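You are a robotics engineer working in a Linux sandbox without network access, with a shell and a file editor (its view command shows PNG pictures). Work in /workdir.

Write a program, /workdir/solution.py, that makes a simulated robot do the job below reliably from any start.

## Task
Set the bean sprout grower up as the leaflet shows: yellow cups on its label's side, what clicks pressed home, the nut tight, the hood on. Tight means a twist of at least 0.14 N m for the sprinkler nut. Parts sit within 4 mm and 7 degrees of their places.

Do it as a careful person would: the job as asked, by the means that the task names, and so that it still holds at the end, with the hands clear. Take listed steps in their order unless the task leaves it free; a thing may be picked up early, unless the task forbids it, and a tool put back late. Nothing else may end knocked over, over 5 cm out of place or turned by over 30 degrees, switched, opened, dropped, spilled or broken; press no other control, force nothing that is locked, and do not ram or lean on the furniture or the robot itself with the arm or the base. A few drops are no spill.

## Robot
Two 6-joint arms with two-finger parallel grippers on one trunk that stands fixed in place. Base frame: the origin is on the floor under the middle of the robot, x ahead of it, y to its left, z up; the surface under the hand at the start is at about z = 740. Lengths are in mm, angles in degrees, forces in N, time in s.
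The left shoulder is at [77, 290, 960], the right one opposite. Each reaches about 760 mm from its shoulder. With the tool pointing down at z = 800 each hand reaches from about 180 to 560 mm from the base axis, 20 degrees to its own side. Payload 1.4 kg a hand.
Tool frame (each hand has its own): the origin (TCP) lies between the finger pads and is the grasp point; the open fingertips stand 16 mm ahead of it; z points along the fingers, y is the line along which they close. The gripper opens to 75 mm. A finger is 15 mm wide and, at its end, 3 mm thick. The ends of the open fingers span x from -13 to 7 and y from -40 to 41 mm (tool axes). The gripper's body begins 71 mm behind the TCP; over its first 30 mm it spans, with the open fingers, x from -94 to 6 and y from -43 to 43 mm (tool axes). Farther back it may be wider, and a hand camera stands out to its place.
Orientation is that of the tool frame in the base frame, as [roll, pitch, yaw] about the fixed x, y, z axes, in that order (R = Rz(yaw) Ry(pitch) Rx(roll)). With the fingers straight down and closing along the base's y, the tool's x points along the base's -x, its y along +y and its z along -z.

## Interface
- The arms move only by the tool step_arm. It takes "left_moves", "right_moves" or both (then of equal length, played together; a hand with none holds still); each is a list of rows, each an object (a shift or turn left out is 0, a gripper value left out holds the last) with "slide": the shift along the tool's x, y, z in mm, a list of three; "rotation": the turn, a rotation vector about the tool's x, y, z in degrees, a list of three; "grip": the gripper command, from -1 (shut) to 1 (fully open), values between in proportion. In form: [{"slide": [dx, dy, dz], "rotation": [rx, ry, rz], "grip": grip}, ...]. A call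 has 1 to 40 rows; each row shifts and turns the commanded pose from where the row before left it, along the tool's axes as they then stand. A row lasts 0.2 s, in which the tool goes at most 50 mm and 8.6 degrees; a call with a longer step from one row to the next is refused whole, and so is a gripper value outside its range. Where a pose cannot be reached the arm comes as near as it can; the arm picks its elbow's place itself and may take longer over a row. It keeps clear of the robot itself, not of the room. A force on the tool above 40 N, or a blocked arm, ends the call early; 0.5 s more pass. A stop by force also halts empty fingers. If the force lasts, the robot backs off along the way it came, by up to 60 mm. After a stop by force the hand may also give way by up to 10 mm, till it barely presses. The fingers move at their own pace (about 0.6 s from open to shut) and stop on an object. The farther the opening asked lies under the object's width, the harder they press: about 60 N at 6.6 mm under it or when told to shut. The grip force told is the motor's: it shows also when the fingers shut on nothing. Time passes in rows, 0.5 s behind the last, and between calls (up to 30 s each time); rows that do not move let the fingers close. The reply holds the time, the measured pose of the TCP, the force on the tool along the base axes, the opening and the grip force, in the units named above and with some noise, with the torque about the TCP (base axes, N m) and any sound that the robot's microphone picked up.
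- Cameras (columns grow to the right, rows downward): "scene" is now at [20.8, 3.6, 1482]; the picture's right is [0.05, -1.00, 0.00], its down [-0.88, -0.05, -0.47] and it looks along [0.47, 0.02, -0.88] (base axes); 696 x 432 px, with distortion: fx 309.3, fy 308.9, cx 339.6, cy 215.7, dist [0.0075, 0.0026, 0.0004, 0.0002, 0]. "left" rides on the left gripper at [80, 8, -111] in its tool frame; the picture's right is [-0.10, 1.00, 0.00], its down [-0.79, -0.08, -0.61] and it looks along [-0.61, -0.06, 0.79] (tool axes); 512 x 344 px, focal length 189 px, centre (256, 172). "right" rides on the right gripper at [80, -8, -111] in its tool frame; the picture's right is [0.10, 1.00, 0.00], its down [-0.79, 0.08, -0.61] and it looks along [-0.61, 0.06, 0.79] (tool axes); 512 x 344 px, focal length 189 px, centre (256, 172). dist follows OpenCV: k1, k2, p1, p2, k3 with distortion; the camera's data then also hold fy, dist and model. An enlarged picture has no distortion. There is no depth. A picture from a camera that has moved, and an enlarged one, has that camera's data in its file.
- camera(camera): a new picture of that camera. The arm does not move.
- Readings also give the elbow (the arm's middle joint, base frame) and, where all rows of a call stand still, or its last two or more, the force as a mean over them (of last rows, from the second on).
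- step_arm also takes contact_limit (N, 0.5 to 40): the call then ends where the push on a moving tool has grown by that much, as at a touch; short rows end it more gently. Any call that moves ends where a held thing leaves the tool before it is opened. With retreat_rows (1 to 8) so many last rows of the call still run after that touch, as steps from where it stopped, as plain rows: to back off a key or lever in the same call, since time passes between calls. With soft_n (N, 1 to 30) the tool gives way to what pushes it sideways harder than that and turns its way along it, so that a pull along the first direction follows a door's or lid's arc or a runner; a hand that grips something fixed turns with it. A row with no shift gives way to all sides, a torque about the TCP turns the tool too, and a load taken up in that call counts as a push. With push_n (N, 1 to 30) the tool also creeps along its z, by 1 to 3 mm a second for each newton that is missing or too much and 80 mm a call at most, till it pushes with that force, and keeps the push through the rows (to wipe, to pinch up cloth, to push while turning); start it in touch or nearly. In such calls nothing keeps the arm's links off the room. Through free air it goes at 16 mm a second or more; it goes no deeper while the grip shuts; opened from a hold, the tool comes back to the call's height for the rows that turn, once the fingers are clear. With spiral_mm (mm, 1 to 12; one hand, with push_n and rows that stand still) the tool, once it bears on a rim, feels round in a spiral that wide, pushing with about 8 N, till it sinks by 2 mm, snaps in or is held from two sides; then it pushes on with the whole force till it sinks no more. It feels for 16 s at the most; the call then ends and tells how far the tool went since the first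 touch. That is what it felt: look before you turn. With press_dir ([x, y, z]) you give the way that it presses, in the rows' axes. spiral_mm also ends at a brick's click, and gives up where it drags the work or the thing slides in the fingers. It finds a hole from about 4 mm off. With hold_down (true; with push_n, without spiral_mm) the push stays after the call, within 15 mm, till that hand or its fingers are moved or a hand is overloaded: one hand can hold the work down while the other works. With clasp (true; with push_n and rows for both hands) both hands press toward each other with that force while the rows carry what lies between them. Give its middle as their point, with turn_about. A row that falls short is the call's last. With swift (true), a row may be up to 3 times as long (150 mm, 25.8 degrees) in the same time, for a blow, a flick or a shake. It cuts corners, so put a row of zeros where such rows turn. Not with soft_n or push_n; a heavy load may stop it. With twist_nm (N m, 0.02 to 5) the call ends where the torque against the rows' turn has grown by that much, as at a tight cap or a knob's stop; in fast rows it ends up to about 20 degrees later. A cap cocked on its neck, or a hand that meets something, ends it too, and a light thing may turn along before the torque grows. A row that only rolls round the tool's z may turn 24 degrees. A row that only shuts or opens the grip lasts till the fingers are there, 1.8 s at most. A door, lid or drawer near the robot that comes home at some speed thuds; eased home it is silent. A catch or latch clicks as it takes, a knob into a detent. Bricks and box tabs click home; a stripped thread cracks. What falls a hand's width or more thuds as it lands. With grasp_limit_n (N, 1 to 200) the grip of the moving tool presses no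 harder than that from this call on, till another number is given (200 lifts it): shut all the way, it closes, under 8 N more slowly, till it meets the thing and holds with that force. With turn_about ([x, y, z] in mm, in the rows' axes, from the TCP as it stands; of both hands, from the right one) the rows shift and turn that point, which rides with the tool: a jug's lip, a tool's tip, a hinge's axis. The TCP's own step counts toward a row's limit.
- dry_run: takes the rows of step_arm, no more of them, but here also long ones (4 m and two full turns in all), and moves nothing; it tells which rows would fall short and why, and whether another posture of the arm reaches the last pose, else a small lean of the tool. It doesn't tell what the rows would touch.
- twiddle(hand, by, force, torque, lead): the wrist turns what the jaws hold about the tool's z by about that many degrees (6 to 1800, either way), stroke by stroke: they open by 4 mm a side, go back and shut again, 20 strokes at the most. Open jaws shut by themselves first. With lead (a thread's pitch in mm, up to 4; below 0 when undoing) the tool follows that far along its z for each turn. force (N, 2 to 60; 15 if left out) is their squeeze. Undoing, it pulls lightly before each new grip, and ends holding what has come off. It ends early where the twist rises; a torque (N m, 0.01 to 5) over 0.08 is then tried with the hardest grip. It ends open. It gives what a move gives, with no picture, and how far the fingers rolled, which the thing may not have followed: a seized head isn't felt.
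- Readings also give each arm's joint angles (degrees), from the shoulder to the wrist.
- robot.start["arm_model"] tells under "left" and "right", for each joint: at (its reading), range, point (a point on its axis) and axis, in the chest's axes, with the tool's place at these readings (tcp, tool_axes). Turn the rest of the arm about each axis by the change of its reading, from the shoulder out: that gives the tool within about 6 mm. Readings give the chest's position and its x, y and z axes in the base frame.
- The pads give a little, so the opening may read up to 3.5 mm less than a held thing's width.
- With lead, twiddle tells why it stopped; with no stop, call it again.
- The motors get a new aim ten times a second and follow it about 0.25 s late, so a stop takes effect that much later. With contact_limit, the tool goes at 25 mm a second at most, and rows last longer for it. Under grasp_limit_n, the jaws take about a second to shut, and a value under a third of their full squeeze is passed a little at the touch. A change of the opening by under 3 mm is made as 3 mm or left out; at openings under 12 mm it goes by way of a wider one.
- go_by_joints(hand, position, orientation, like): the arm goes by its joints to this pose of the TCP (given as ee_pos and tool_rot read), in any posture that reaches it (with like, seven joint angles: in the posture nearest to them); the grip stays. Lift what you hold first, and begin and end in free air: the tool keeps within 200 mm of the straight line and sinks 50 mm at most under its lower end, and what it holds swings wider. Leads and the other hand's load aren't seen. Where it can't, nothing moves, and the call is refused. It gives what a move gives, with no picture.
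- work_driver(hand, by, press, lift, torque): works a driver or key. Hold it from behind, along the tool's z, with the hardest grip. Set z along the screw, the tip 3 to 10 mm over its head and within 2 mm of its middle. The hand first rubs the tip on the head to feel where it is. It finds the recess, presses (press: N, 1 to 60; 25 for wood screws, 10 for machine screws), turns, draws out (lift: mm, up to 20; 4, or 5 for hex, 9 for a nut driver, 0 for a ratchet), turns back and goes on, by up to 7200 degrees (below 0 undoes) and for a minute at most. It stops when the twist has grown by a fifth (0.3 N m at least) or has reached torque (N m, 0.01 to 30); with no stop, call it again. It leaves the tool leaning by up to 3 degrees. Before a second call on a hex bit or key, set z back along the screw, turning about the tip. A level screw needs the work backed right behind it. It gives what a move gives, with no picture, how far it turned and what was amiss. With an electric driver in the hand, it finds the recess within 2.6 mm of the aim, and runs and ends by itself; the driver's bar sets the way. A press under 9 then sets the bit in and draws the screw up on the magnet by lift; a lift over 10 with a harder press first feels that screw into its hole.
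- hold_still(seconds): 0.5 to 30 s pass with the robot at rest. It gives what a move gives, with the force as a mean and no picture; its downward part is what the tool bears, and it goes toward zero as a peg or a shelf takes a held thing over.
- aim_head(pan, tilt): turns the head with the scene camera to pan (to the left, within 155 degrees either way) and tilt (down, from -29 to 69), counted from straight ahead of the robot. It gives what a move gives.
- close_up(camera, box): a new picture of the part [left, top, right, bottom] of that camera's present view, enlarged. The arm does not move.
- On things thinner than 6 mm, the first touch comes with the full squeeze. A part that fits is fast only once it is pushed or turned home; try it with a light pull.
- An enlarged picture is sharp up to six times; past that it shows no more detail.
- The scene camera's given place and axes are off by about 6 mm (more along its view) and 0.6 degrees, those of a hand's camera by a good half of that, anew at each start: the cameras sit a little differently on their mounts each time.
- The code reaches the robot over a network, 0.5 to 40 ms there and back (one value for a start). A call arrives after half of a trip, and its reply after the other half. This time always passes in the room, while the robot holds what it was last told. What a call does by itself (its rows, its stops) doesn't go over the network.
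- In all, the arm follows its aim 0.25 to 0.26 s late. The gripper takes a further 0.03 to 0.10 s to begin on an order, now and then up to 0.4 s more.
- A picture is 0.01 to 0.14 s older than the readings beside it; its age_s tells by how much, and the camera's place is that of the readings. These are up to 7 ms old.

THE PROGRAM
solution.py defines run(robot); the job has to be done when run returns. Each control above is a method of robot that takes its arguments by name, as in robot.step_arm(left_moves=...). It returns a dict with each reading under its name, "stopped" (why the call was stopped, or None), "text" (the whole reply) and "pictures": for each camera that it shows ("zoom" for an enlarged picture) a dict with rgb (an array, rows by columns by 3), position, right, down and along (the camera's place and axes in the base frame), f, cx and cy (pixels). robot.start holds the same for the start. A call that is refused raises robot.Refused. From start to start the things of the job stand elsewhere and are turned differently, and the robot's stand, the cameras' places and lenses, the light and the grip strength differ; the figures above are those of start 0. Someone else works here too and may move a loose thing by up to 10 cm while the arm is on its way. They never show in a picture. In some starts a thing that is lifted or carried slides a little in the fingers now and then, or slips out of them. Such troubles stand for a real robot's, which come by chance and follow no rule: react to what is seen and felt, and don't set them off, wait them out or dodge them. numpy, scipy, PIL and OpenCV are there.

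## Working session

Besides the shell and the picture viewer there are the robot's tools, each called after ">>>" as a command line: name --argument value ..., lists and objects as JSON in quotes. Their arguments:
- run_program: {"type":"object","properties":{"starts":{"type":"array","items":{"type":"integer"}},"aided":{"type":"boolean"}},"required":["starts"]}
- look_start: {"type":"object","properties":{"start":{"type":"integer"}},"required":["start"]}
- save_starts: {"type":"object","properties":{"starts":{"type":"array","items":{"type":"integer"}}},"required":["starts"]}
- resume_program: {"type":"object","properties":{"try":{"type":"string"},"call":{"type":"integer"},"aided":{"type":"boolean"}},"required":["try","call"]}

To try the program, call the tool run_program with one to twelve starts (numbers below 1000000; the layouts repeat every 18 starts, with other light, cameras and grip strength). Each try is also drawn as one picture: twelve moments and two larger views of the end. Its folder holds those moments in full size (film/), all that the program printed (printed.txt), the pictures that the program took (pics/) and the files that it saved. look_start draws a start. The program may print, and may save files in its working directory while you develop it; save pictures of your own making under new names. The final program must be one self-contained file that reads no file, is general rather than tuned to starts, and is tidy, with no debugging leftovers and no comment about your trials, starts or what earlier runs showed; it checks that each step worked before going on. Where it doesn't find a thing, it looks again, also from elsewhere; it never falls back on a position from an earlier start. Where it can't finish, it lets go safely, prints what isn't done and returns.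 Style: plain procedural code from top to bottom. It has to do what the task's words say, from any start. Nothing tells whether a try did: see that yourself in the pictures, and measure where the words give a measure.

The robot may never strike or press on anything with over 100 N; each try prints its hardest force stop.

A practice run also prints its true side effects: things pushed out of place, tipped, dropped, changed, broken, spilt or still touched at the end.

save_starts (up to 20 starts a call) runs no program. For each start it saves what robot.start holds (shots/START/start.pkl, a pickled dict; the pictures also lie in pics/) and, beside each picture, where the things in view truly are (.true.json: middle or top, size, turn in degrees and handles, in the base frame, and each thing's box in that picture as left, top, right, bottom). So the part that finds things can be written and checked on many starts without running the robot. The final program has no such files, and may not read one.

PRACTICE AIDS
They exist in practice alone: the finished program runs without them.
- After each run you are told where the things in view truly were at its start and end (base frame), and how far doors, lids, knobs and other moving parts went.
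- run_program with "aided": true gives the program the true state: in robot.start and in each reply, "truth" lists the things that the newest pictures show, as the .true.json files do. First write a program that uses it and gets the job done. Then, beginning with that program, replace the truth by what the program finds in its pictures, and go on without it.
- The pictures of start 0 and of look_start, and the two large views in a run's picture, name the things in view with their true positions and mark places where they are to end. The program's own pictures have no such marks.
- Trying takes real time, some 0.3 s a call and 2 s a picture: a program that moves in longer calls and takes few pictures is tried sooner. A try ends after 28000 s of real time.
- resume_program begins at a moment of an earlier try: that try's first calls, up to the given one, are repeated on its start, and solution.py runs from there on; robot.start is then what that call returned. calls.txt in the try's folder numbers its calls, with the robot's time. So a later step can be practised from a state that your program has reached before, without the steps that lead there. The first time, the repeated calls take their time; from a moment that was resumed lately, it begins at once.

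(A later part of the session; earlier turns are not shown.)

View /tmp/m.png

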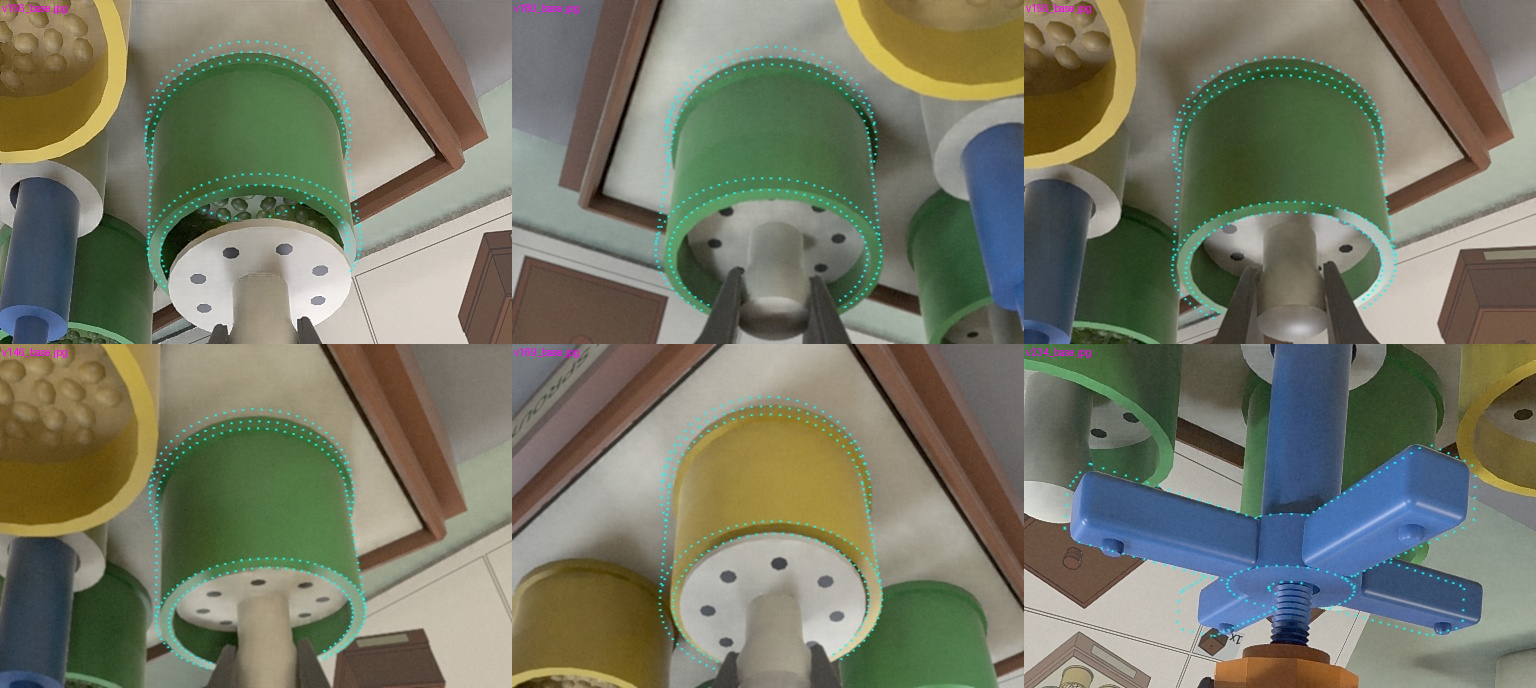

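```bash
cd /workdir && ls && wc -l src/*.py && cat src/7_job.py
```

```text
build.sh
dev
final.sh
pics
runs
shots
solution.py
src
src_v1
src_v2
src_v3
src_v4
src_v5
src_v6
src_v7
start0
   127 src/1_kin.py
   249 src/2_vis.py
   127 src/3_parts.py
   304 src/4_arm.py
   145 src/5_look.py
   391 src/6_survey.py
   699 src/7_job.py
  2042 total

# ---------------------------------------------------------------- choosing a grip

LEANS = np.arange(-35, 56, 5)
LIGHT = 6           # N: a squeeze that gives way before the riser does
SPARE = 14          # how much wider than a part the fingers open
HOOD_RISE = 128     # how high over its seat the hood is carried, to clear the nut


def grip_pose(kind, yaw, lean, raised=0):
    """The tool's pose in the part's frame, with the lowest corner of the fingertips at the part's tip height."""
    part, lean = PARTS[kind], np.asarray(lean, float)
    c, s = np.cos(np.radians(lean)), np.sin(np.radians(lean))
    height = part['tips'] + raised + np.max([(z - 9) * c + x * s for x, z in ((4.2, 16), (6, 11), (-7, 16), (-22, -4))], 0)
    at = np.stack([part['out'] + 0 * height, 0 * height, height], -1)
    return frame(R=turn(2, yaw)) @ tool_pose(at, 0, lean) @ frame(-PADS)


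def awkwardness(arm, poses, lift, width, things, screening=()):
    """How ill each tool pose suits, with the way back along the fingers and a lift (inf: it cannot be done).

    The screening things should not stand between the camera and the pads. Poses that were tried in vain suit less."""
    ways = [poses, poses @ frame([0, 0, -40]), shifted(poses, lift * UP)]
    q, room = joints(arm, np.array(ways))
    q, room = q[0], room.min(0)
    cost = 0.3 * np.maximum(16 - room, 0) ** 2 + 80 * np.maximum(2 - room, 0) + (q[..., 4] / 14) ** 2 + (q[..., 5] / 35) ** 2
    for T in arm['tried']:
        cost += 50 * np.exp(-np.square((poses - T) / [0.5, 0.5, 0.5, 60]).sum((-1, -2)))
    cost = np.where(room > -3, cost + np.maximum(-SIDE[arm['hand']] * q[..., 0] - 45, 0) ** 2 / 20, np.inf)
    able = np.isfinite(cost)
    if able.any():
        gap = np.min([clearance(arm, T[able], hand_balls(arm['hand'], width), things) for T in ways], 0)
        lines_of_sight = np.concatenate([np.linspace([*PADS, 20], [80, 0, z, 0], 12) for z in (-111, -151)])
        upright = [t for t in screening if t['kind'] not in ('table', 'board')]
        sight_gap = gaps(poses[able], lines_of_sight, named('robot') + upright)
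        trouble = (np.maximum(12 - gap, 0) ** 2).sum(1) + (np.clip(-sight_gap, 0, 20) ** 2).sum(1)
        cost[able] += np.where((gap.min(1) > 0.3) & (sight_gap[:, 0] > -10), trouble, np.inf)
    return cost


def choose_grip(arm, thing, seat, rise):
    """The best grip for taking a thing to its seat: its cost, the grip, and the seat turned to suit the arm."""
    part = PARTS[thing['kind']]
    yaws = np.arange(0, 360, 6 if part['facets'] == 36 else 5)
    off_its_peg = thing['kind'] == 'cross' and thing['pose'][2, 3] < BOARD + 4
    grips = grip_pose(thing['kind'], yaws, LEANS[:, None], 2.5 * off_its_peg)
    others, width = in_the_way(arm, thing), part['width'] + SPARE
    taking = awkwardness(arm, thing['pose'] @ grips, part['free'] + 8, width, others + [thing], others)
    taking[:, yaws % part['facets'] != 0] = np.inf
    putting = awkwardness(arm, seat @ grips, rise, width, others + [dict(thing, pose=seat)])
    # rather than lean far for the sake of taking the part, move it nearer first
    taking[LEANS > max(45, LEANS[(putting < putting.min() + 150).any(1).argmax()] + 5)] = np.inf
    same = (yaws[:, None] - yaws) % part['repeat'] == 0
    cost = np.where(same, taking[:, :, None] + putting[:, None], np.inf) + (((LEANS - 22) / 5) ** 2)[:, None, None]
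    lean, at_take, at_put = np.unravel_index(cost.argmin(), cost.shape)
    if thing['kind'] != 'weight' and np.isfinite(cost.min()): note('grip', arm['hand'], thing['name'], 'lean', LEANS[lean], 'yaw', yaws[at_take], yaws[at_put], 'cost %.0f %.0f %.0f' % (cost.min(), taking[lean, at_take], putting[lean, at_put]))  #D
    return cost.min(), grips[lean, at_take], yaws[at_put] - yaws[at_take]


# ---------------------------------------------------------------- taking and fitting a part

def take(arm, thing, grip):
    """Grip a part and lift it. Gives False where it is not as expected, so that a new plan is needed."""
    part, shape = PARTS[thing['kind']], SHAPES[thing['kind']]
    width, slant = min(part['width'] + SPARE, 75), 1 if tilt(thing['pose']) < 1 else 4
    park_others(arm)
    travel(arm, thing['pose'] @ grip @ frame([0, 0, -40]), width)
    doubt = [3, 3, 4 if thing['kind'] == 'cross' or slant > 1 else 1.5, slant, slant, 2]
    T = sight(arm, hand_view(arm, outline(thing), 22), shape, thing['pose'], doubt, screens(arm, thing), 0.42, 35)
    arm['tried'].append(thing['pose'] @ grip)
    if T is None:       # it may have been moved, or stand on something
        view = hand_view(arm, outline(thing), 50)
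        thing['pose'] = sight(arm, view, shape, thing['pose'], [14, 14, 14, 4, 4, 14], screens(arm, thing), 0.6, 12)
        if thing['pose'] is None:
            forget(thing)
        return False
    thing['pose'] = T
    if joints(arm, T @ grip)[1] < -4 or clearance(arm, (T @ grip)[None], hand_balls(arm['hand'], width), [])[0, -1] < -2:
        return False
    settle(arm, T @ grip @ frame([0, 0, -6]), 4)
    view = hand_view(arm, outline(thing), 6)
    T, score, _ = locate(view, shape, [thing['pose']], 5, [1.5, 1.5, 1.5, 0.5, 0.5, 0.7], screens(arm, thing), 1)
    show('near', view, [(shape, T)], screens(arm, thing), score, (inv(thing['pose']) @ T)[:3, 3], (inv(T @ grip) @ tool(arm))[:3, 3])  #D
    if score < 0.3:
        raise Trouble('the %s is not between the fingers' % thing['name'])
    thing['pose'] = T
    settle(arm, T @ grip)
    set_fingers(arm, 0, part['squeeze'])
    note('width', arm['width'])  #D
    if not part['width'] - 8 < arm['width'] < part['width'] + 2.5:
        set_fingers(arm, width)
        raise Trouble('the fingers did not close on the %s' % thing['name'])
    seen = inv(tool(arm)) @ thing['pose']
    pads = apply(seen, grip[:3, 3] + 9 * grip[:3, 2])
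    square_on = rotmat(np.degrees(np.cross(seen[:3, :3] @ grip[:3, 1] if part['facets'] > 5 else
                                           unit(np.array([0, 1, 0]) - seen[:3, 2] * seen[1, 2]), [0, 1, 0])))
    arm['held'], arm['grip'], arm['taken'] = thing, inv(frame(pads * [1, 0, 1], square_on) @ frame(-pads) @ seen), tool(arm)
    straight(arm, shifted(tool(arm), (part['free'] + 8) * (T[:3, 2] if tilt(T) < 8 else UP)), 8)
    check_load(arm)
    return True


def let_go(arm):
    thing = arm['held']
    thing['pose'] = tool(arm) @ inv(arm['grip'])
    arm['held'] = None
    set_fingers(arm, min(PARTS[thing['kind']]['width'] + SPARE, 75))
    straight(arm, tool(arm) @ frame([0, 0, -40]))


def put_down(arm, T):
    """Lower the tool to a pose at which what it holds stands on something, and let go."""
    travel(arm, shifted(T, (PARTS[arm['held']['kind']]['free'] + 12) * UP))
    straight(arm, shifted(T, -5 * UP), 5, free=False)
    press(arm, 0)
    let_go(arm)


def free_spots(thing):
    """Places on the board or the table with room for a part and the fingers."""
    view, board, radius = SCENE['lens'], THINGS['board'], np.linalg.norm(part_balls(thing['kind'])[:, :2], axis=1).max()
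    spots = lattice(range(240, 640, 30), range(-600, 601, 30), BOARD)
    inside = ([170, 410] - np.abs(apply(inv(board['pose']), spots)[:, :2])).min(1)
    spots[inside < 0, 2] = TABLE
    others = [t for t in THINGS.values() if t is not thing and t['kind'] not in ('table', 'board')]
    room = gaps(frame(spots + 8 * UP), np.zeros((1, 4)), others).min(1)
    plain = sample(view, painted(view, 'ground'), spots[:, None] + ring(radius + 20, 0, 16))[0].mean(1) > 0.85
    good = plain & (np.abs(inside) > radius + 12) & (room > radius + 20)
    return spots[good], np.maximum(radius + 50 - room[good], 0) + np.maximum(radius + 35 - np.abs(inside[good]), 0)


def choose_move(arm, thing):
    """The best way to stand a part up within easy reach, or else to lay it down on the way there: cost, grip, tool pose."""
    part, (spots, cramped) = PARTS[thing['kind']], free_spots(thing)
    out = (spots - shoulder(arm['hand']))[:, :2]
    cramped = cramped + (np.maximum(np.abs(np.linalg.norm(out, axis=1) - 330) - 50, 0) / 10) ** 2
    cramped = cramped + np.linalg.norm(spots - centre(thing), axis=1) / 20 + np.maximum(290 - spots[:, 0], 0) / 3
    near = np.argsort(cramped)[:36]
    yaws, leans, width = np.arange(0, 360, part['facets']), np.arange(-180, 180, 5), min(part['width'] + SPARE, 75)
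    slants = {s: s * s / 10 for s in ((0,) if thing['kind'] == 'riser' else (-20, -10, 0, 10, 20))}
    if tilt(thing['pose']) > 45:
        detour = 300 if tilt(thing['pose']) < 135 else 100
        slants.update({side * s: detour + (s - 90) ** 2 / 10 for s in (80, 90, 100, 110) for side in (1, -1)})
    headings = np.degrees(np.arctan2(out[near, 1], out[near, 0])) + np.array([-40, 0, 40])[:, None]
    others, balls, best = in_the_way(arm, thing), part_balls(thing['kind']), (np.inf, None, None)
    for depth in (9, 12):
        grips = frame(R=turn(2, yaws)) @ tool_pose([part['out'], 0, part['waist']], 0, leans[:, None]) @ frame([0, 0, -depth])
        poses, take_cost = thing['pose'] @ grips, np.full(grips.shape[:2], np.inf)
        sensible = (poses[..., 2, 2] < -0.5) & (np.abs(poses[..., 2, 1]) < 0.4)
        take_cost[sensible] = awkwardness(arm, poses[sensible], part['free'] + 8, width, others + [thing], others)
        for lean, costs, row in zip(leans, take_cost + 5 * (depth - 9), grips):
            for slant, penalty in slants.items():
                lean_down = (lean - slant + 180) % 360 - 180
                if costs.min() + penalty < best[0] and -45 <= lean_down <= 60 and len(near):
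                    held = tool_pose([0, 0, 0], 0, lean_down) @ inv(row[costs.argmin()])
                    offset = apply(held, [0, 0, half_height(thing['kind'])])
                    offset[2] = apply(held, balls[:, :3])[:, 2].min() - 2
                    downs = frame(spots[near], turn(2, headings)) @ tool_pose(-offset, 0, lean_down)
                    cost = costs.min() + penalty + cramped[near] + awkwardness(arm, downs, 25, width, others)
                    if abs(slant) > 45:     # the grip that will stand it up has to be possible there, too
                        next_grip = tool_pose([0, 0, part['width'] / 2 + 3], 0, -30 if slant > 0 else 40) @ frame([0, 0, -12])
                        cost += awkwardness(arm, frame(spots[near], turn(2, headings)) @ next_grip, 25, width, others)
                    if cost.min() < best[0]:
                        best = cost.min(), row[costs.argmin()], downs.reshape(-1, 4, 4)[cost.argmin()]
                        DEV['move'] = (lean, slant, lean_down, depth, costs.min())  #D
    note('move', arm['hand'], thing['name'], '%.0f' % best[0], DEV.pop('move', None), None if best[2] is None else best[2][:3, 3])  #D
    return best


def restage(things):
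    """Move one of some parts that no single grip takes to the seat."""
    plans = [(*choose_move(arm, thing), arm, thing) for thing in things for arm in ARMS.values()]
    cost, grip, down, arm, thing = min(plans, key=lambda plan: plan[0])
    if not np.isfinite(cost):
        raise Trouble('no hand can take the %s' % thing['name'])
    if take(arm, thing, grip):
        goal = down @ inv(grip) @ arm['grip']
        put_down(arm, frame(goal[:3, 3], down[:3, :3]))
        forget(thing)


def landing(arm, tip, height):
    """The joints and the place of a point on the tool, once the shoulder alone has lowered it to a height."""
    q = arm['q'].copy()
    for _ in range(3):
        point = apply(tool(arm, q), tip)
        q[1] += (height - point[2]) / rates(arm, point, q)[2, 1]
    return q, point


def line_up(arm, mouth, play, tries=12):
    """Trim the wrist until lowering the shoulder would bring the part's foot onto the mouth."""
    tip = inv(arm['grip'])[:3, 3]
    for _ in range(tries):
        q, point = landing(arm, tip, mouth[2])
        miss = (mouth - point)[:2]
        note('line', miss, 'gap %.1f' % (apply(tool(arm), tip)[2] - mouth[2]))  #D
        if np.linalg.norm(miss) < play:
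            return
        J = rates(arm, point, q)
        J = J[:2] - np.outer(J[:2, 1], J[2] / J[2, 1])
        step = np.zeros(6)
        step[[3, 4]] = np.linalg.solve(J[:, [3, 4]], miss)
        if abs(step[4]) < 0.3:
            step[4], step[[3, 5]] = 0, np.linalg.solve(J[:, [3, 5]], miss)
        nudge(arm, np.clip(step, -2, 2) * (np.abs(step) * np.linalg.norm(J, axis=0) > 0.55 * play))


def poise(arm, seat, height, drop):
    """Bring the part to where the shoulder alone lowers it, by drop mm, to this height over its seat."""
    over = seat @ frame([0, 0, height])
    q = joints(arm, over @ arm['grip'])[0]
    q[1] += drop / rates(arm, over[:3, 3], q)[2, 1]
    straight(arm, tool(arm, q), 8)


def lower(arm, height):
    """Lower the part's foot to a height by the shoulder alone, so that the other joints' friction holds them."""
    ahead = lag(arm, arm['q'])
    aim = landing(arm, inv(arm['grip'])[:3, 3], height)[0] + ahead + np.eye(6)[1] * arm['band']
    send(arm, list(np.linspace(arm['q'] + ahead, aim, 5)) + [aim])


def height_over(arm, seat):
    return (inv(seat) @ tool(arm) @ inv(arm['grip']))[2, 3]


def look_at_work(arm, base):
    """Find the base and the held part afresh. The deck is found together with the riser that stands in it."""
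    group = [base] + [t for t in fitted() if (base['kind'], t['kind']) == ('deck', 'riser')]
    wide, near = sight_grower(arm, outline(base), 10), check_load(arm)
    shape, blockers, doubt = shape_of(group), screens(arm, *group), [1, 1, 0.5, 0.3, 0.3, 0.5]
    T = locate(wide, shape, [base['pose']], 3, doubt, blockers, 1, 3)[0]
    T, score, _ = refine([wide, near], shape, T, doubt, blockers, (4, 3, 3, 2, 2))
    show('base', wide, [(shape, T)], blockers, score, (inv(base['pose']) @ T)[:3, 3], rotvec((inv(base['pose']) @ T)[:3, :3]))  #D
    if base['kind'] in ('deck', 'cross') and score > 0.45:
        off = inv(base['pose']) @ T
        move_along(group, base['pose'] @ levelled(off, 0))
    return T


def press_home(arm, most):
    """Press what the fingers hold down, harder and harder till it clicks, and ease off."""
    for force in (3, 6, 10, 15, 20, 25, 30):
        if force <= most and not clicked():
            press(arm, force)
            note('press', force, tool(arm)[:3, 3])  #D
    press(arm, 0)


def centre_up(arm, base, place):
    """Shift a part that has play on its seat to the middle of its place in the tank."""
    for _ in range(2):
        seat, tank = look_at_work(arm, base) @ place, THINGS['tank']['pose']
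        x, y, z = apply(inv(tank), seat[:3, 3])
        # from the robot's side, a part shows about 1 mm farther off than it is
        seat[:3, 3] = apply(tank, [40 * round(x / 40) + 1, 40 * round(y / 40), z])
        note('centre', (inv(seat) @ arm['held']['pose'])[:3, 3], '%.1f %.1f' % (x, y))  #D
< truncated lines 285-406 >
...span in np.split(yaws[able], np.flatnonzero(np.diff(yaws[able]) > 3) + 1):
                if len(span) > 14:
                    length = min(np.ptp(span), 162)
                    merit = length - 2 * lean + 0.01 * np.ptp(span)
                    options.append((merit, arm, lean, span.mean() + length / 2, span.mean() - length / 2))
    if not options:
        raise Trouble('no arm can turn the nut')
    return max(options, key=lambda option: option[0])[1:]


def look_at_nut(arm):
    """Find the nut and the cross afresh. Gives the gap that is left between them."""
    nut, cross = THINGS['nut'], THINGS['cross']
    view, height = hand_view(arm, outline(cross), 6), nut['pose'][2, 3] - cross['pose'][2, 3]
    N, score, _ = locate(view, SHAPES['nut'], [nut['pose'] @ frame(R=turn(2, a)) for a in (0, 9, 18, 27)], 12,
                         [2, 2, 2, 0.3, 0.3, 6], hand_faces(arm), 4, 5)
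    show('nut', view, [(SHAPES['nut'], N)], hand_faces(arm), score, (inv(nut['pose']) @ N)[:3, 3], heading(N))  #D
    nut['pose'] = N
    C, cross_score, _ = locate(view, SHAPES['cross'], N @ frame([0, 0, -height], turn(2, np.arange(0, 90, 4))), 2.5,
                               [0.1, 0.1, 2, 0.3, 0.3, 4], screens(arm, cross), 3, 5)
    shift = C[:3, 3] - cross['pose'][:3, 3]
    show('cross', view, [(SHAPES['cross'], C)], screens(arm, cross), cross_score, shift, heading(C))  #D
    if min(score, cross_score) < 0.35:
        raise Trouble('the nut and the cross are not seen on the riser')
    for thing in fitted():
        thing['pose'] = shifted(thing['pose'], shift)
    nut['pose'], cross['pose'] = (frame(T[:3, 3], turn(2, heading(T))) for T in (N, C))
    return N[2, 3] - C[2, 3] - 10


def grip_nut(arm, lean, first, squeeze):
    """Grip the nut by the flats nearest to the first heading. Gives the heading of the grip."""
    nut = THINGS['nut']['pose']
    yaw = first - (first - heading(nut)) % 36
    settle(arm, frame(nut[:3, 3] + 1.2 * UP) @ grip_pose('nut', yaw, lean))
    set_fingers(arm, 0, squeeze)
    if not 23 < arm['width'] < 32:
        raise Trouble('the fingers did not close on the nut')
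    return yaw


def swung(arm, lean, yaw):
    """How far the hand has turned about the nut from a heading."""
    return heading(tool(arm) @ inv(grip_pose('nut', yaw, lean)))


def swing(arm, lean, end, rate, above, **how):
    """Turn the hand about the nut to a heading, by rate degrees a row."""
    left = swung(arm, lean, end)
    yaws = end + np.linspace(left, 0, 2 + int(abs(left) / rate))[1:]
    poses = frame(THINGS['nut']['pose'][:3, 3] + above * UP) @ grip_pose('nut', yaws, lean + 0 * yaws)
    return glide(arm, joints(arm, poses)[0], **how)


def reseat(arm, lean, first):
    """Press the riser, which has come out of the pump, home by the nut. Where it does not click, lift it a little first."""
    for lift in (0, 4, 0, 6, 0):
        look_at_nut(arm)
        if not popped():
            return
        grip_nut(arm, lean, first, 15)
        if lift:
            straight(arm, shifted(tool(arm), lift * UP), 3, free=False)
        else:
            press_home(arm, 25)
        set_fingers(arm, NUT_OPEN)
    if popped():
        raise Trouble('the riser has come out of the pump')


def stroke(arm, lean, first, last, most, squeeze, rate, **how):
    """Turn the nut on, with a light push that keeps it in the thread. Gives how far, and why that was stopped."""
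    yaw, stop = grip_nut(arm, lean, first, squeeze), ''
    if not popped():
        stop = swing(arm, lean, max(last, yaw - most), rate, 1.2, rest=0, free=False, push=2, pressing=True, **how)
    turned = -swung(arm, lean, yaw)
    note('stroke %.0f by %.0f squeeze %.1f w %.1f' % (yaw, turned, squeeze, arm['width']), stop[:70].split(': ')[-1], DEV['reply'][arm['hand'] + '_moment'][2])  #D
    press(arm, 0)
    set_fingers(arm, NUT_OPEN)
    swing(arm, lean, first - 18, 7, 3)
    return turned, stop


def tighten():
    """Run the nut down, twist it tight, and turn it on slowly with the riser until the cross is square with the tank.

    A firm grip can lever the riser out of the pump, so it is kept for the twist."""
    arm, lean, first, last = choose_stroke()
    note('strokes', arm['hand'], lean, first, first - last)  #D
    park_others(arm)
    start = grip_pose('nut', first - 18, lean)
    travel(arm, frame(THINGS['nut']['pose'][:3, 3]) @ start @ frame([0, 0, -40]), NUT_OPEN)
    sight_grower(arm, outline(THINGS['tank']))
    straight(arm, frame(THINGS['nut']['pose'][:3, 3] + 4 * UP) @ start)
    thread, sunk, squeeze, twists = None, 0, LIGHT, 0
    for _ in range(70):
        if popped():
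            reseat(arm, lean, first)
            twists = min(twists, 1)
        if squeeze > LIGHT:
            sight_grower(arm, outline(THINGS['tank']), 0)
        gap = look_at_nut(arm)
        thread = gap if thread is None else (2 * thread + gap) / 3
        skew = (heading(THINGS['cross']['pose']) - heading(THINGS['tank']['pose']) + 3.5) % 90 - 3.5
        truth_nut(thread, gap, skew)  #D
        if twists >= 2 and skew < 3.5:
            return straight(arm, tool(arm) @ frame([0, 0, -40]))
        if twists >= 2:
            stroke(arm, lean, first, last, 0.95 * skew, 14, 1.2)
        elif squeeze > LIGHT or thread < 0.15 or sunk > 11:
            squeeze = max(squeeze, 20)
            stop = stroke(arm, lean, first, last, 100, squeeze, 5, twist_nm=TWIST)[1]
            if 'torque' in stop and gap < 2:
                twists += 1
            else:
                squeeze = min(squeeze + 2, 36)
        else:
            turned, stop = stroke(arm, lean, first, last, 180, LIGHT, 7)
            onward = PITCH * (turned + 90 * bool(stop)) / 360      # the nut slips from a light grip once it bears
            thread, sunk = thread - onward, sunk + onward
    raise Trouble('the nut does not get tight')


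# ---------------------------------------------------------------- the hood

def grower_view(blockers):
    """A picture from the scene camera, with that camera's pose set by the grower."""
    tank = THINGS['tank']['pose']
    view = scene_view(apply(tank, np.vstack([oblong(92, 92, z) for z in (0, 190)])), 14)
    T, score, _ = locate(view, shape_of(fitted()), [tank], 14, [6, 6, 2, 0.2, 0.2, 1.5], blockers)
    show('scenetank', view, [(shape_of(fitted()), T)], blockers, score, (inv(tank) @ T)[:3, 3], rotvec((inv(tank) @ T)[:3, :3]))  #D
    if score < 0.25:
        raise Trouble('the grower is not seen')
    return dict(view, pose=tank @ inv(T) @ view['pose'])


def see_hood(arm):
    """Learn from the scene camera how the held hood stands over the tank; if it has swung in the fingers, seek it widely."""
    hood, pads = arm['held'], tool(arm) @ frame(PADS)
    hood['pose'] = tool(arm) @ inv(arm['grip'])
    view = grower_view(np.concatenate([hand_faces(arm), faces_of([hood])]))
    if hood['pose'][2, 3] > BOARD + 100:
        view = dict(scene_view(outline(hood), 32), pose=view['pose'])
    blockers = np.concatenate([hand_faces(arm), faces_of(fitted())])
    for reach, spread, count in ((9, [1, 1.5, 1], 8), (20, [1.7, 9, 1.7], 80)):
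        swings = np.vstack([np.zeros(3), np.random.default_rng(0).normal(size=(count, 3))]) * spread
        guesses = pads @ frame(R=rotmat(swings)) @ inv(pads) @ hood['pose']
        doubt = np.array([2, 2, 2, 1, 1, 1]) * reach / 6
        H, score, _ = locate(view, SHAPES['hood'], guesses, reach, doubt, blockers, 2 + count // 8)
        show('scenehood', view, [(SHAPES['hood'], H)], blockers, score, (inv(hood['pose']) @ H)[:3, 3], (inv(THINGS['tank']['pose']) @ H)[:3, 3], rotvec((inv(THINGS['tank']['pose']) @ H)[:3, :3]))  #D
        if score > 0.57:
            break
    if score < 0.45:
        raise Trouble('the hood is not seen over the tank')
    hood['pose'], arm['grip'] = H, inv(H) @ tool(arm)


def misfit(thing, seat):
    """How far the corners of a thing lie from where they would on the seat: sideways, and upward."""
    corners = oblong(90, 90, 0)
    miss = apply(inv(seat) @ thing['pose'], corners) - corners
    return np.abs(miss[:, :2]).max(), miss[:, 2].max()


def cover(arm, seat):
    """Lower the hood over the grower, round the tank's lip and onto its shoulder."""
    hood, entry = arm['held'], PARTS['hood']['entry']
    arm['tried'].append(seat @ arm['grip'])
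    travel(arm, seat @ frame([0, 0, HOOD_RISE]) @ arm['grip'], margin=30)
    see_hood(arm)
    straight(arm, seat @ frame([0, 0, HOOD_RISE - 15]) @ arm['grip'], 8)
    for skew in np.linspace(0.8, 1.6, 9):
        poise(arm, seat, entry, 11)
        see_hood(arm)
        if popped():
            raise Trouble('the hood has knocked the riser out')
        if abs(heading(inv(seat) @ hood['pose'])) > skew or misfit(hood, seat)[0] > 6:
            continue
        line_up(arm, apply(seat, [0, 0, entry]), PARTS['hood']['play'])
        lower(arm, seat[2, 3] + entry - 9)
        where(arm, seat, 'lowered')  #D
        if height_over(arm, seat) > entry - 4:
            continue
        straight(arm, seat @ frame([0, 0, -2]) @ arm['grip'], 4, free=False)
        where(arm, seat, 'down')  #D
        listen_anew()
        press_home(arm, 6)
        see_hood(arm)
        note('misfit', misfit(hood, seat))  #D
        if max(misfit(hood, seat)) < 4:
            return
    raise Trouble('the hood does not go on')


# ---------------------------------------------------------------- the job

HOLES = {'far left': (40, 40), 'far right': (40, -40), 'near left': (-40, 40), 'near right': (-40, -40)}
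# step: the part, the step whose part it sits on, and where (x runs from the label's side to the far side)
STEPS = {'drain cap': ('cap', 'tank', (0, -48, 6.5)), 'pump': ('pump', 'tank', (0, 0, 6.5)),
         'deck': ('deck', 'tank', (0, 0, 40)), 'riser': ('riser', 'deck', (0, 0, -14)),
         **{hole + ' cup': ('green cup' if x > 0 else 'yellow cup', 'deck', (x, y, -7.5)) for hole, (x, y) in HOLES.items()},
         **{hole + ' weight': ('weight', hole + ' cup', (0, 0, 41.5)) for hole in HOLES},
         'cross': ('cross', 'deck', (0, 0, 68)), 'nut': ('nut', 'cross', (0, 0, 18)), 'hood': ('hood', 'tank', (0, 0, 36))}


def get_bearings(arm):
    """Calibrate an arm and its camera on the fingers and the tank."""
    park_others(arm)
    find_mount(arm)
    middle = apply(THINGS['tank']['pose'], [0, 0, 150])
    out = middle[:2] - shoulder(arm['hand'])[:2]
    poses = tool_pose(middle - 40 * np.r_[unit(out), 0], np.degrees(np.arctan2(out[1], out[0])), np.arange(15, 55, 3))
    travel(arm, poses[np.argmax(joints(arm, poses)[1] > 8)], margin=50)
    if arm['mount_score'] < 0.85:
        find_mount(arm)
    sight_grower(arm, outline(THINGS['tank']), 40)
    sight_grower(arm, outline(THINGS['tank']), 5)
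    note('bias', arm['bias'])  #D
    arm['ready'] = True


def clear_hands():
    """Put back whatever is still held, and take both hands out of the way."""
    for arm in ARMS.values():
        order(arm, 'hold_still', seconds=0.5)
        if arm['astray']:
            relax(arm)
        thing = arm['held']
        if thing is not None and arm['width'] < PARTS[thing['kind']]['width'] - 9:
            arm['held'] = None
            forget(thing)
        elif thing is not None and (thing['fitted'] or thing['kind'] in CLICKING and clicked()):
            let_go(arm)
        elif thing is not None:
            straight(arm, shifted(tool(arm), 15 * UP), 6, free=False)
            put_down(arm, arm['taken'])
            SCENE['may be seated'] = False
        elif arm['shut']:
            set_fingers(arm, arm['width'] + SPARE)
        park(arm)


def take_stock(step, done, tries):
    """Find the parts for a step afresh; the one in hand may have come to sit on its seat."""
    name, base, at = STEPS[step]
    kind, least = name.split()[-1], 0.52 - 0.01 * tries
    clear_hands()
    for thing in named(name):
        if not any(thing is other for other in done.values()):
            SCENE['may be seated'] |= thing['fitted']
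            forget(thing)
    look_around((0, 6, -6)[tries % 3])
    if SCENE['may be seated'] and (kind not in CLICKING or clicked()):
        view, blockers = dict(grower_view(None), grey=SCENE['lens']['grey']), faces_of(fitted())
        T = seated(view, kind, done[base]['pose'] @ frame(at), blockers)
        if T is not None and (kind == 'hood' or standing_out(view, name, SHAPES[kind], T, blockers) > 0.15):
            add(name, T)['fitted'] = True
    if tries % 4 < 3 or 'tank' not in done:     # else a closer look with a hand's camera may show what is amiss
        survey([name] if 'tank' in done else KIT, least)
    done['tank'] = THINGS['tank']
    for arm in ARMS.values():
        if not arm['ready']:
            get_bearings(arm)
    if name in missing():
        search(name, least)
    SCENE['may be seated'] &= name in missing()


def advance(step, done):
    """Go on with a step."""
    name = STEPS[step][0]
    places = [(done[base], frame(at)) for other, (part, base, at) in STEPS.items() if part == name and other not in done]
    sitting = [t for t in named(name) if t['fitted'] and not any(t is other for other in done.values())]
    thing = sitting[0] if sitting else fit(name, places)
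    if thing is not None:
        if name == 'nut':
            checkpoint('nuton', done)  #D
            tighten()
        done[step], SCENE['may be seated'] = thing, False
        listen_anew()
        for arm in ARMS.values():
            arm['tried'].clear()
        checkpoint(step, done)  #D


def run(robot):
    """Do the steps in their order, each tried up to twelve times, and end with the hands clear."""
    begin_log(robot)  #D
    SCENE['robot'], SCENE['may be seated'], done, sure = robot, False, {}, False
    for hand in SIDE:
        ARMS[hand] = new_arm(robot, hand)
    add('robot', frame())
    add('table', frame([500, 0, TABLE]))
    sure = resume(robot, done)  #D
    tries, troubles = dict.fromkeys(STEPS, 0), (Trouble, robot.Refused, ValueError, LookupError)
    while (left := [step for step in STEPS if step not in done]) and tries[left[0]] < 12:
        step = left[0]
        note('=====', step)  #D
        try:
            if not sure or STEPS[step][0] in missing():
                take_stock(step, done, tries[step])
                report(robot)  #D
            sure = True
            advance(step, done)
        except troubles as trouble:
            print('%s: %s' % (step, trouble))
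            note('TROUBLE', trouble, '' if isinstance(trouble, Trouble) else __import__('traceback').format_exc())  #D
            sure = False
        tries[step] += 1
        if popped() and 'hood' not in done:
            done.pop('nut', None)       # that step presses the riser home again
    if left:
        print('Not done:', ', '.join(left))
    for _ in range(3):
        try:
            return clear_hands()
        except troubles as trouble:
            print('Clearing the hands:', trouble)
```

```bash
cd /workdir && sed -n 232,362p src/7_job.py
```

```text
    shape, blockers, doubt = shape_of(group), screens(arm, *group), [1, 1, 0.5, 0.3, 0.3, 0.5]
    T = locate(wide, shape, [base['pose']], 3, doubt, blockers, 1, 3)[0]
    T, score, _ = refine([wide, near], shape, T, doubt, blockers, (4, 3, 3, 2, 2))
    show('base', wide, [(shape, T)], blockers, score, (inv(base['pose']) @ T)[:3, 3], rotvec((inv(base['pose']) @ T)[:3, :3]))  #D
    if base['kind'] in ('deck', 'cross') and score > 0.45:
        off = inv(base['pose']) @ T
        move_along(group, base['pose'] @ levelled(off, 0))
    return T


def press_home(arm, most):
    """Press what the fingers hold down, harder and harder till it clicks, and ease off."""
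    for force in (3, 6, 10, 15, 20, 25, 30):
        if force <= most and not clicked():
            press(arm, force)
            note('press', force, tool(arm)[:3, 3])  #D
    press(arm, 0)


def centre_up(arm, base, place):
    """Shift a part that has play on its seat to the middle of its place in the tank."""
    for _ in range(2):
        seat, tank = look_at_work(arm, base) @ place, THINGS['tank']['pose']
        x, y, z = apply(inv(tank), seat[:3, 3])
        # from the robot's side, a part shows about 1 mm farther off than it is
        seat[:3, 3] = apply(tank, [40 * round(x / 40) + 1, 40 * round(y / 40), z])
        note('centre', (inv(seat) @ arm['held']['pose'])[:3, 3], '%.1f %.1f' % (x, y))  #D
        if np.linalg.norm((inv(seat) @ arm['held']['pose'])[:2, 3]) < (1.7 if base['kind'] == 'tank' else 2.4):
            return
        poise(arm, seat, 0, 4)
        line_up(arm, seat[:3, 3], 0.8, 4)
        lower(arm, seat[2, 3] - 3)
        press(arm, 0)


def insert(arm, base, place):
    """Bring the held part into its place, which is given in the frame of the base."""
    thing = arm['held']
    kind, entry = thing['kind'], PARTS[thing['kind']]['entry']
    travel(arm, base['pose'] @ place @ frame([0, 0, entry + 22]) @ arm['grip'])
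    check_load(arm)
    sight_grower(arm, outline(THINGS['tank']))
    arm['tried'].append(base['pose'] @ place @ arm['grip'])
    for farther in (0, 0, -1.2, 1.2, -2.4, 2.4):        # along the camera's view, where it judges least well
        goal = base['pose'] @ place @ arm['grip']
        if gaps(goal[None], hand_balls(arm['hand'], arm['width']), in_the_way(arm)).min() < -1.5:
            raise Trouble('the %s has slid too far in the fingers' % thing['name'])
        listen_anew()
        poise(arm, base['pose'] @ place, entry, 6.5)
        seat = look_at_work(arm, base) @ place
        mouth = apply(seat, [0, 0, entry])
        line_up(arm, mouth + farther * unit((mouth - (tool(arm) @ arm['mount'])[:3, 3]) * [1, 1, 0]), PARTS[kind]['play'])
        lower(arm, mouth[2] - 9)
        where(arm, seat, 'lowered')  #D
        if height_over(arm, seat) > entry - 4:
            press_home(arm, 3)
            where(arm, seat, 'pushed')  #D
        if height_over(arm, seat) > entry - 3 and not clicked() and kind != 'nut':
            feel_in(arm)
            where(arm, seat, 'felt')  #D
        if height_over(arm, seat) > entry - 3 and not clicked():
            continue
        if kind in ('cup', 'cross'):
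            set_fingers(arm, 0, LIGHT)
        if not clicked() and (kind in CLICKING or height_over(arm, seat) > 4):
            straight(arm, seat @ frame([0, 0, -2]) @ arm['grip'], 6, free=False)
            where(arm, seat, 'down')  #D
        if height_over(arm, seat) > 6 and not clicked() and kind not in ('cup', 'cross', 'nut'):
            feel_in(arm)
            where(arm, seat, 'felt')  #D
        press_home(arm, 30 if kind in CLICKING else 3)
        where(arm, seat, 'eased')  #D
        deep_enough = entry - 6 if kind == 'cross' else 4       # the cross slides on by itself
        if clicked() if kind in CLICKING else height_over(arm, seat) < deep_enough:
            if kind in ('deck', 'cup', 'weight'):
                centre_up(arm, base, place)
            return
        set_fingers(arm, 0, PARTS[kind]['squeeze'])
    raise Trouble('the %s does not go in' % thing['name'])


def seated(view, kind, seat, blockers, reach=6):
    """The pose of a part, if the view shows it on its seat."""
    depths, yaws = ((0, -4, -8), (0, 9, 18, 27)) if kind == 'nut' else ((0,), (0,))
    guesses = [seat @ frame([0, 0, z], turn(2, yaw)) for z in depths for yaw in yaws]
    T, score, _ = locate(view, SHAPES[kind], guesses, reach, [2, 2, 3, 1.5, 1.5, 3], blockers)
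    off = inv(seat) @ T
    heights = apply(off, ring(SOLIDS[kind][0][4], 0, 8))[:, 2]
    show('placed', view, [(SHAPES[kind], T)], blockers, score, off[:3, 3], rotvec(off[:3, :3]))  #D
    if score > 0.38 and np.linalg.norm(off[:2, 3]) < 7 and heights.max() < 4.5 and heights.min() > min(depths) - 6:
        yaw = heading(off) if kind in ('deck', 'cross', 'nut', 'hood') else 0
        return seat @ frame(off[:3, 3] * [kind != 'riser', kind != 'riser', kind == 'nut'], turn(2, yaw))


def share_out(loose, seats):
    """The plan for the first seat, where the loose parts are shared out among the seats as suits the arms best."""
    rise = HOOD_RISE if loose[0]['kind'] == 'hood' else PARTS[loose[0]['kind']]['entry'] + 22
    plans = [[min(((*choose_grip(arm, thing, seat, rise), arm, thing) for arm in ARMS.values()), key=lambda plan: plan[0])
              for thing in loose] for seat in seats[:len(loose)]]
    costs = [[min(plan[0], 1500 - 100 * k) for plan in row] for k, row in enumerate(plans)]
    return plans[0][linear_sum_assignment(costs)[1][0]]


def fit(name, places):
    """Take a loose part of this name to the first of some places, each a base and a pose in its frame.

    Gives the part, or None if it is not there yet."""
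    kind, loose, (base, place) = name.split()[-1], [t for t in named(name) if not t['fitted']], places[0]
    if not loose:
        raise Trouble('no %s is found' % name)
    cost, grip, yaw, arm, thing = share_out(loose, [each['pose'] @ at for each, at in places])
    note('plan', arm['hand'], name, 'cost %.0f' % cost, 'lean %.0f' % np.degrees(np.arccos(-grip[2, 2])), thing['pose'][:3, 3])  #D
    if not np.isfinite(cost):
        return restage(loose)
    if not take(arm, thing, grip):
        return None
    SCENE['may be seated'] = True
    if kind == 'hood':
        cover(arm, base['pose'] @ place @ frame(R=turn(2, yaw)))
        let_go(arm)
        view, blockers = grower_view(np.concatenate([hand_faces(arm), faces_of([thing])])), hand_faces(arm)
    else:
        insert(arm, base, place @ frame(R=turn(2, yaw)))
        let_go(arm)
        view = hand_view(arm, outline(thing), 25)
        view['pose'] = sight_grower(arm, outline(THINGS['tank']))['pose']
        blockers = np.zeros((0, 3, 3))
    T = seated(view, kind, base['pose'] @ place, np.concatenate([blockers, screens(arm, thing)]))
    if T is None:
        raise Trouble('the %s does not sit right' % name)
    thing.update(pose=T, fitted=True)
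```

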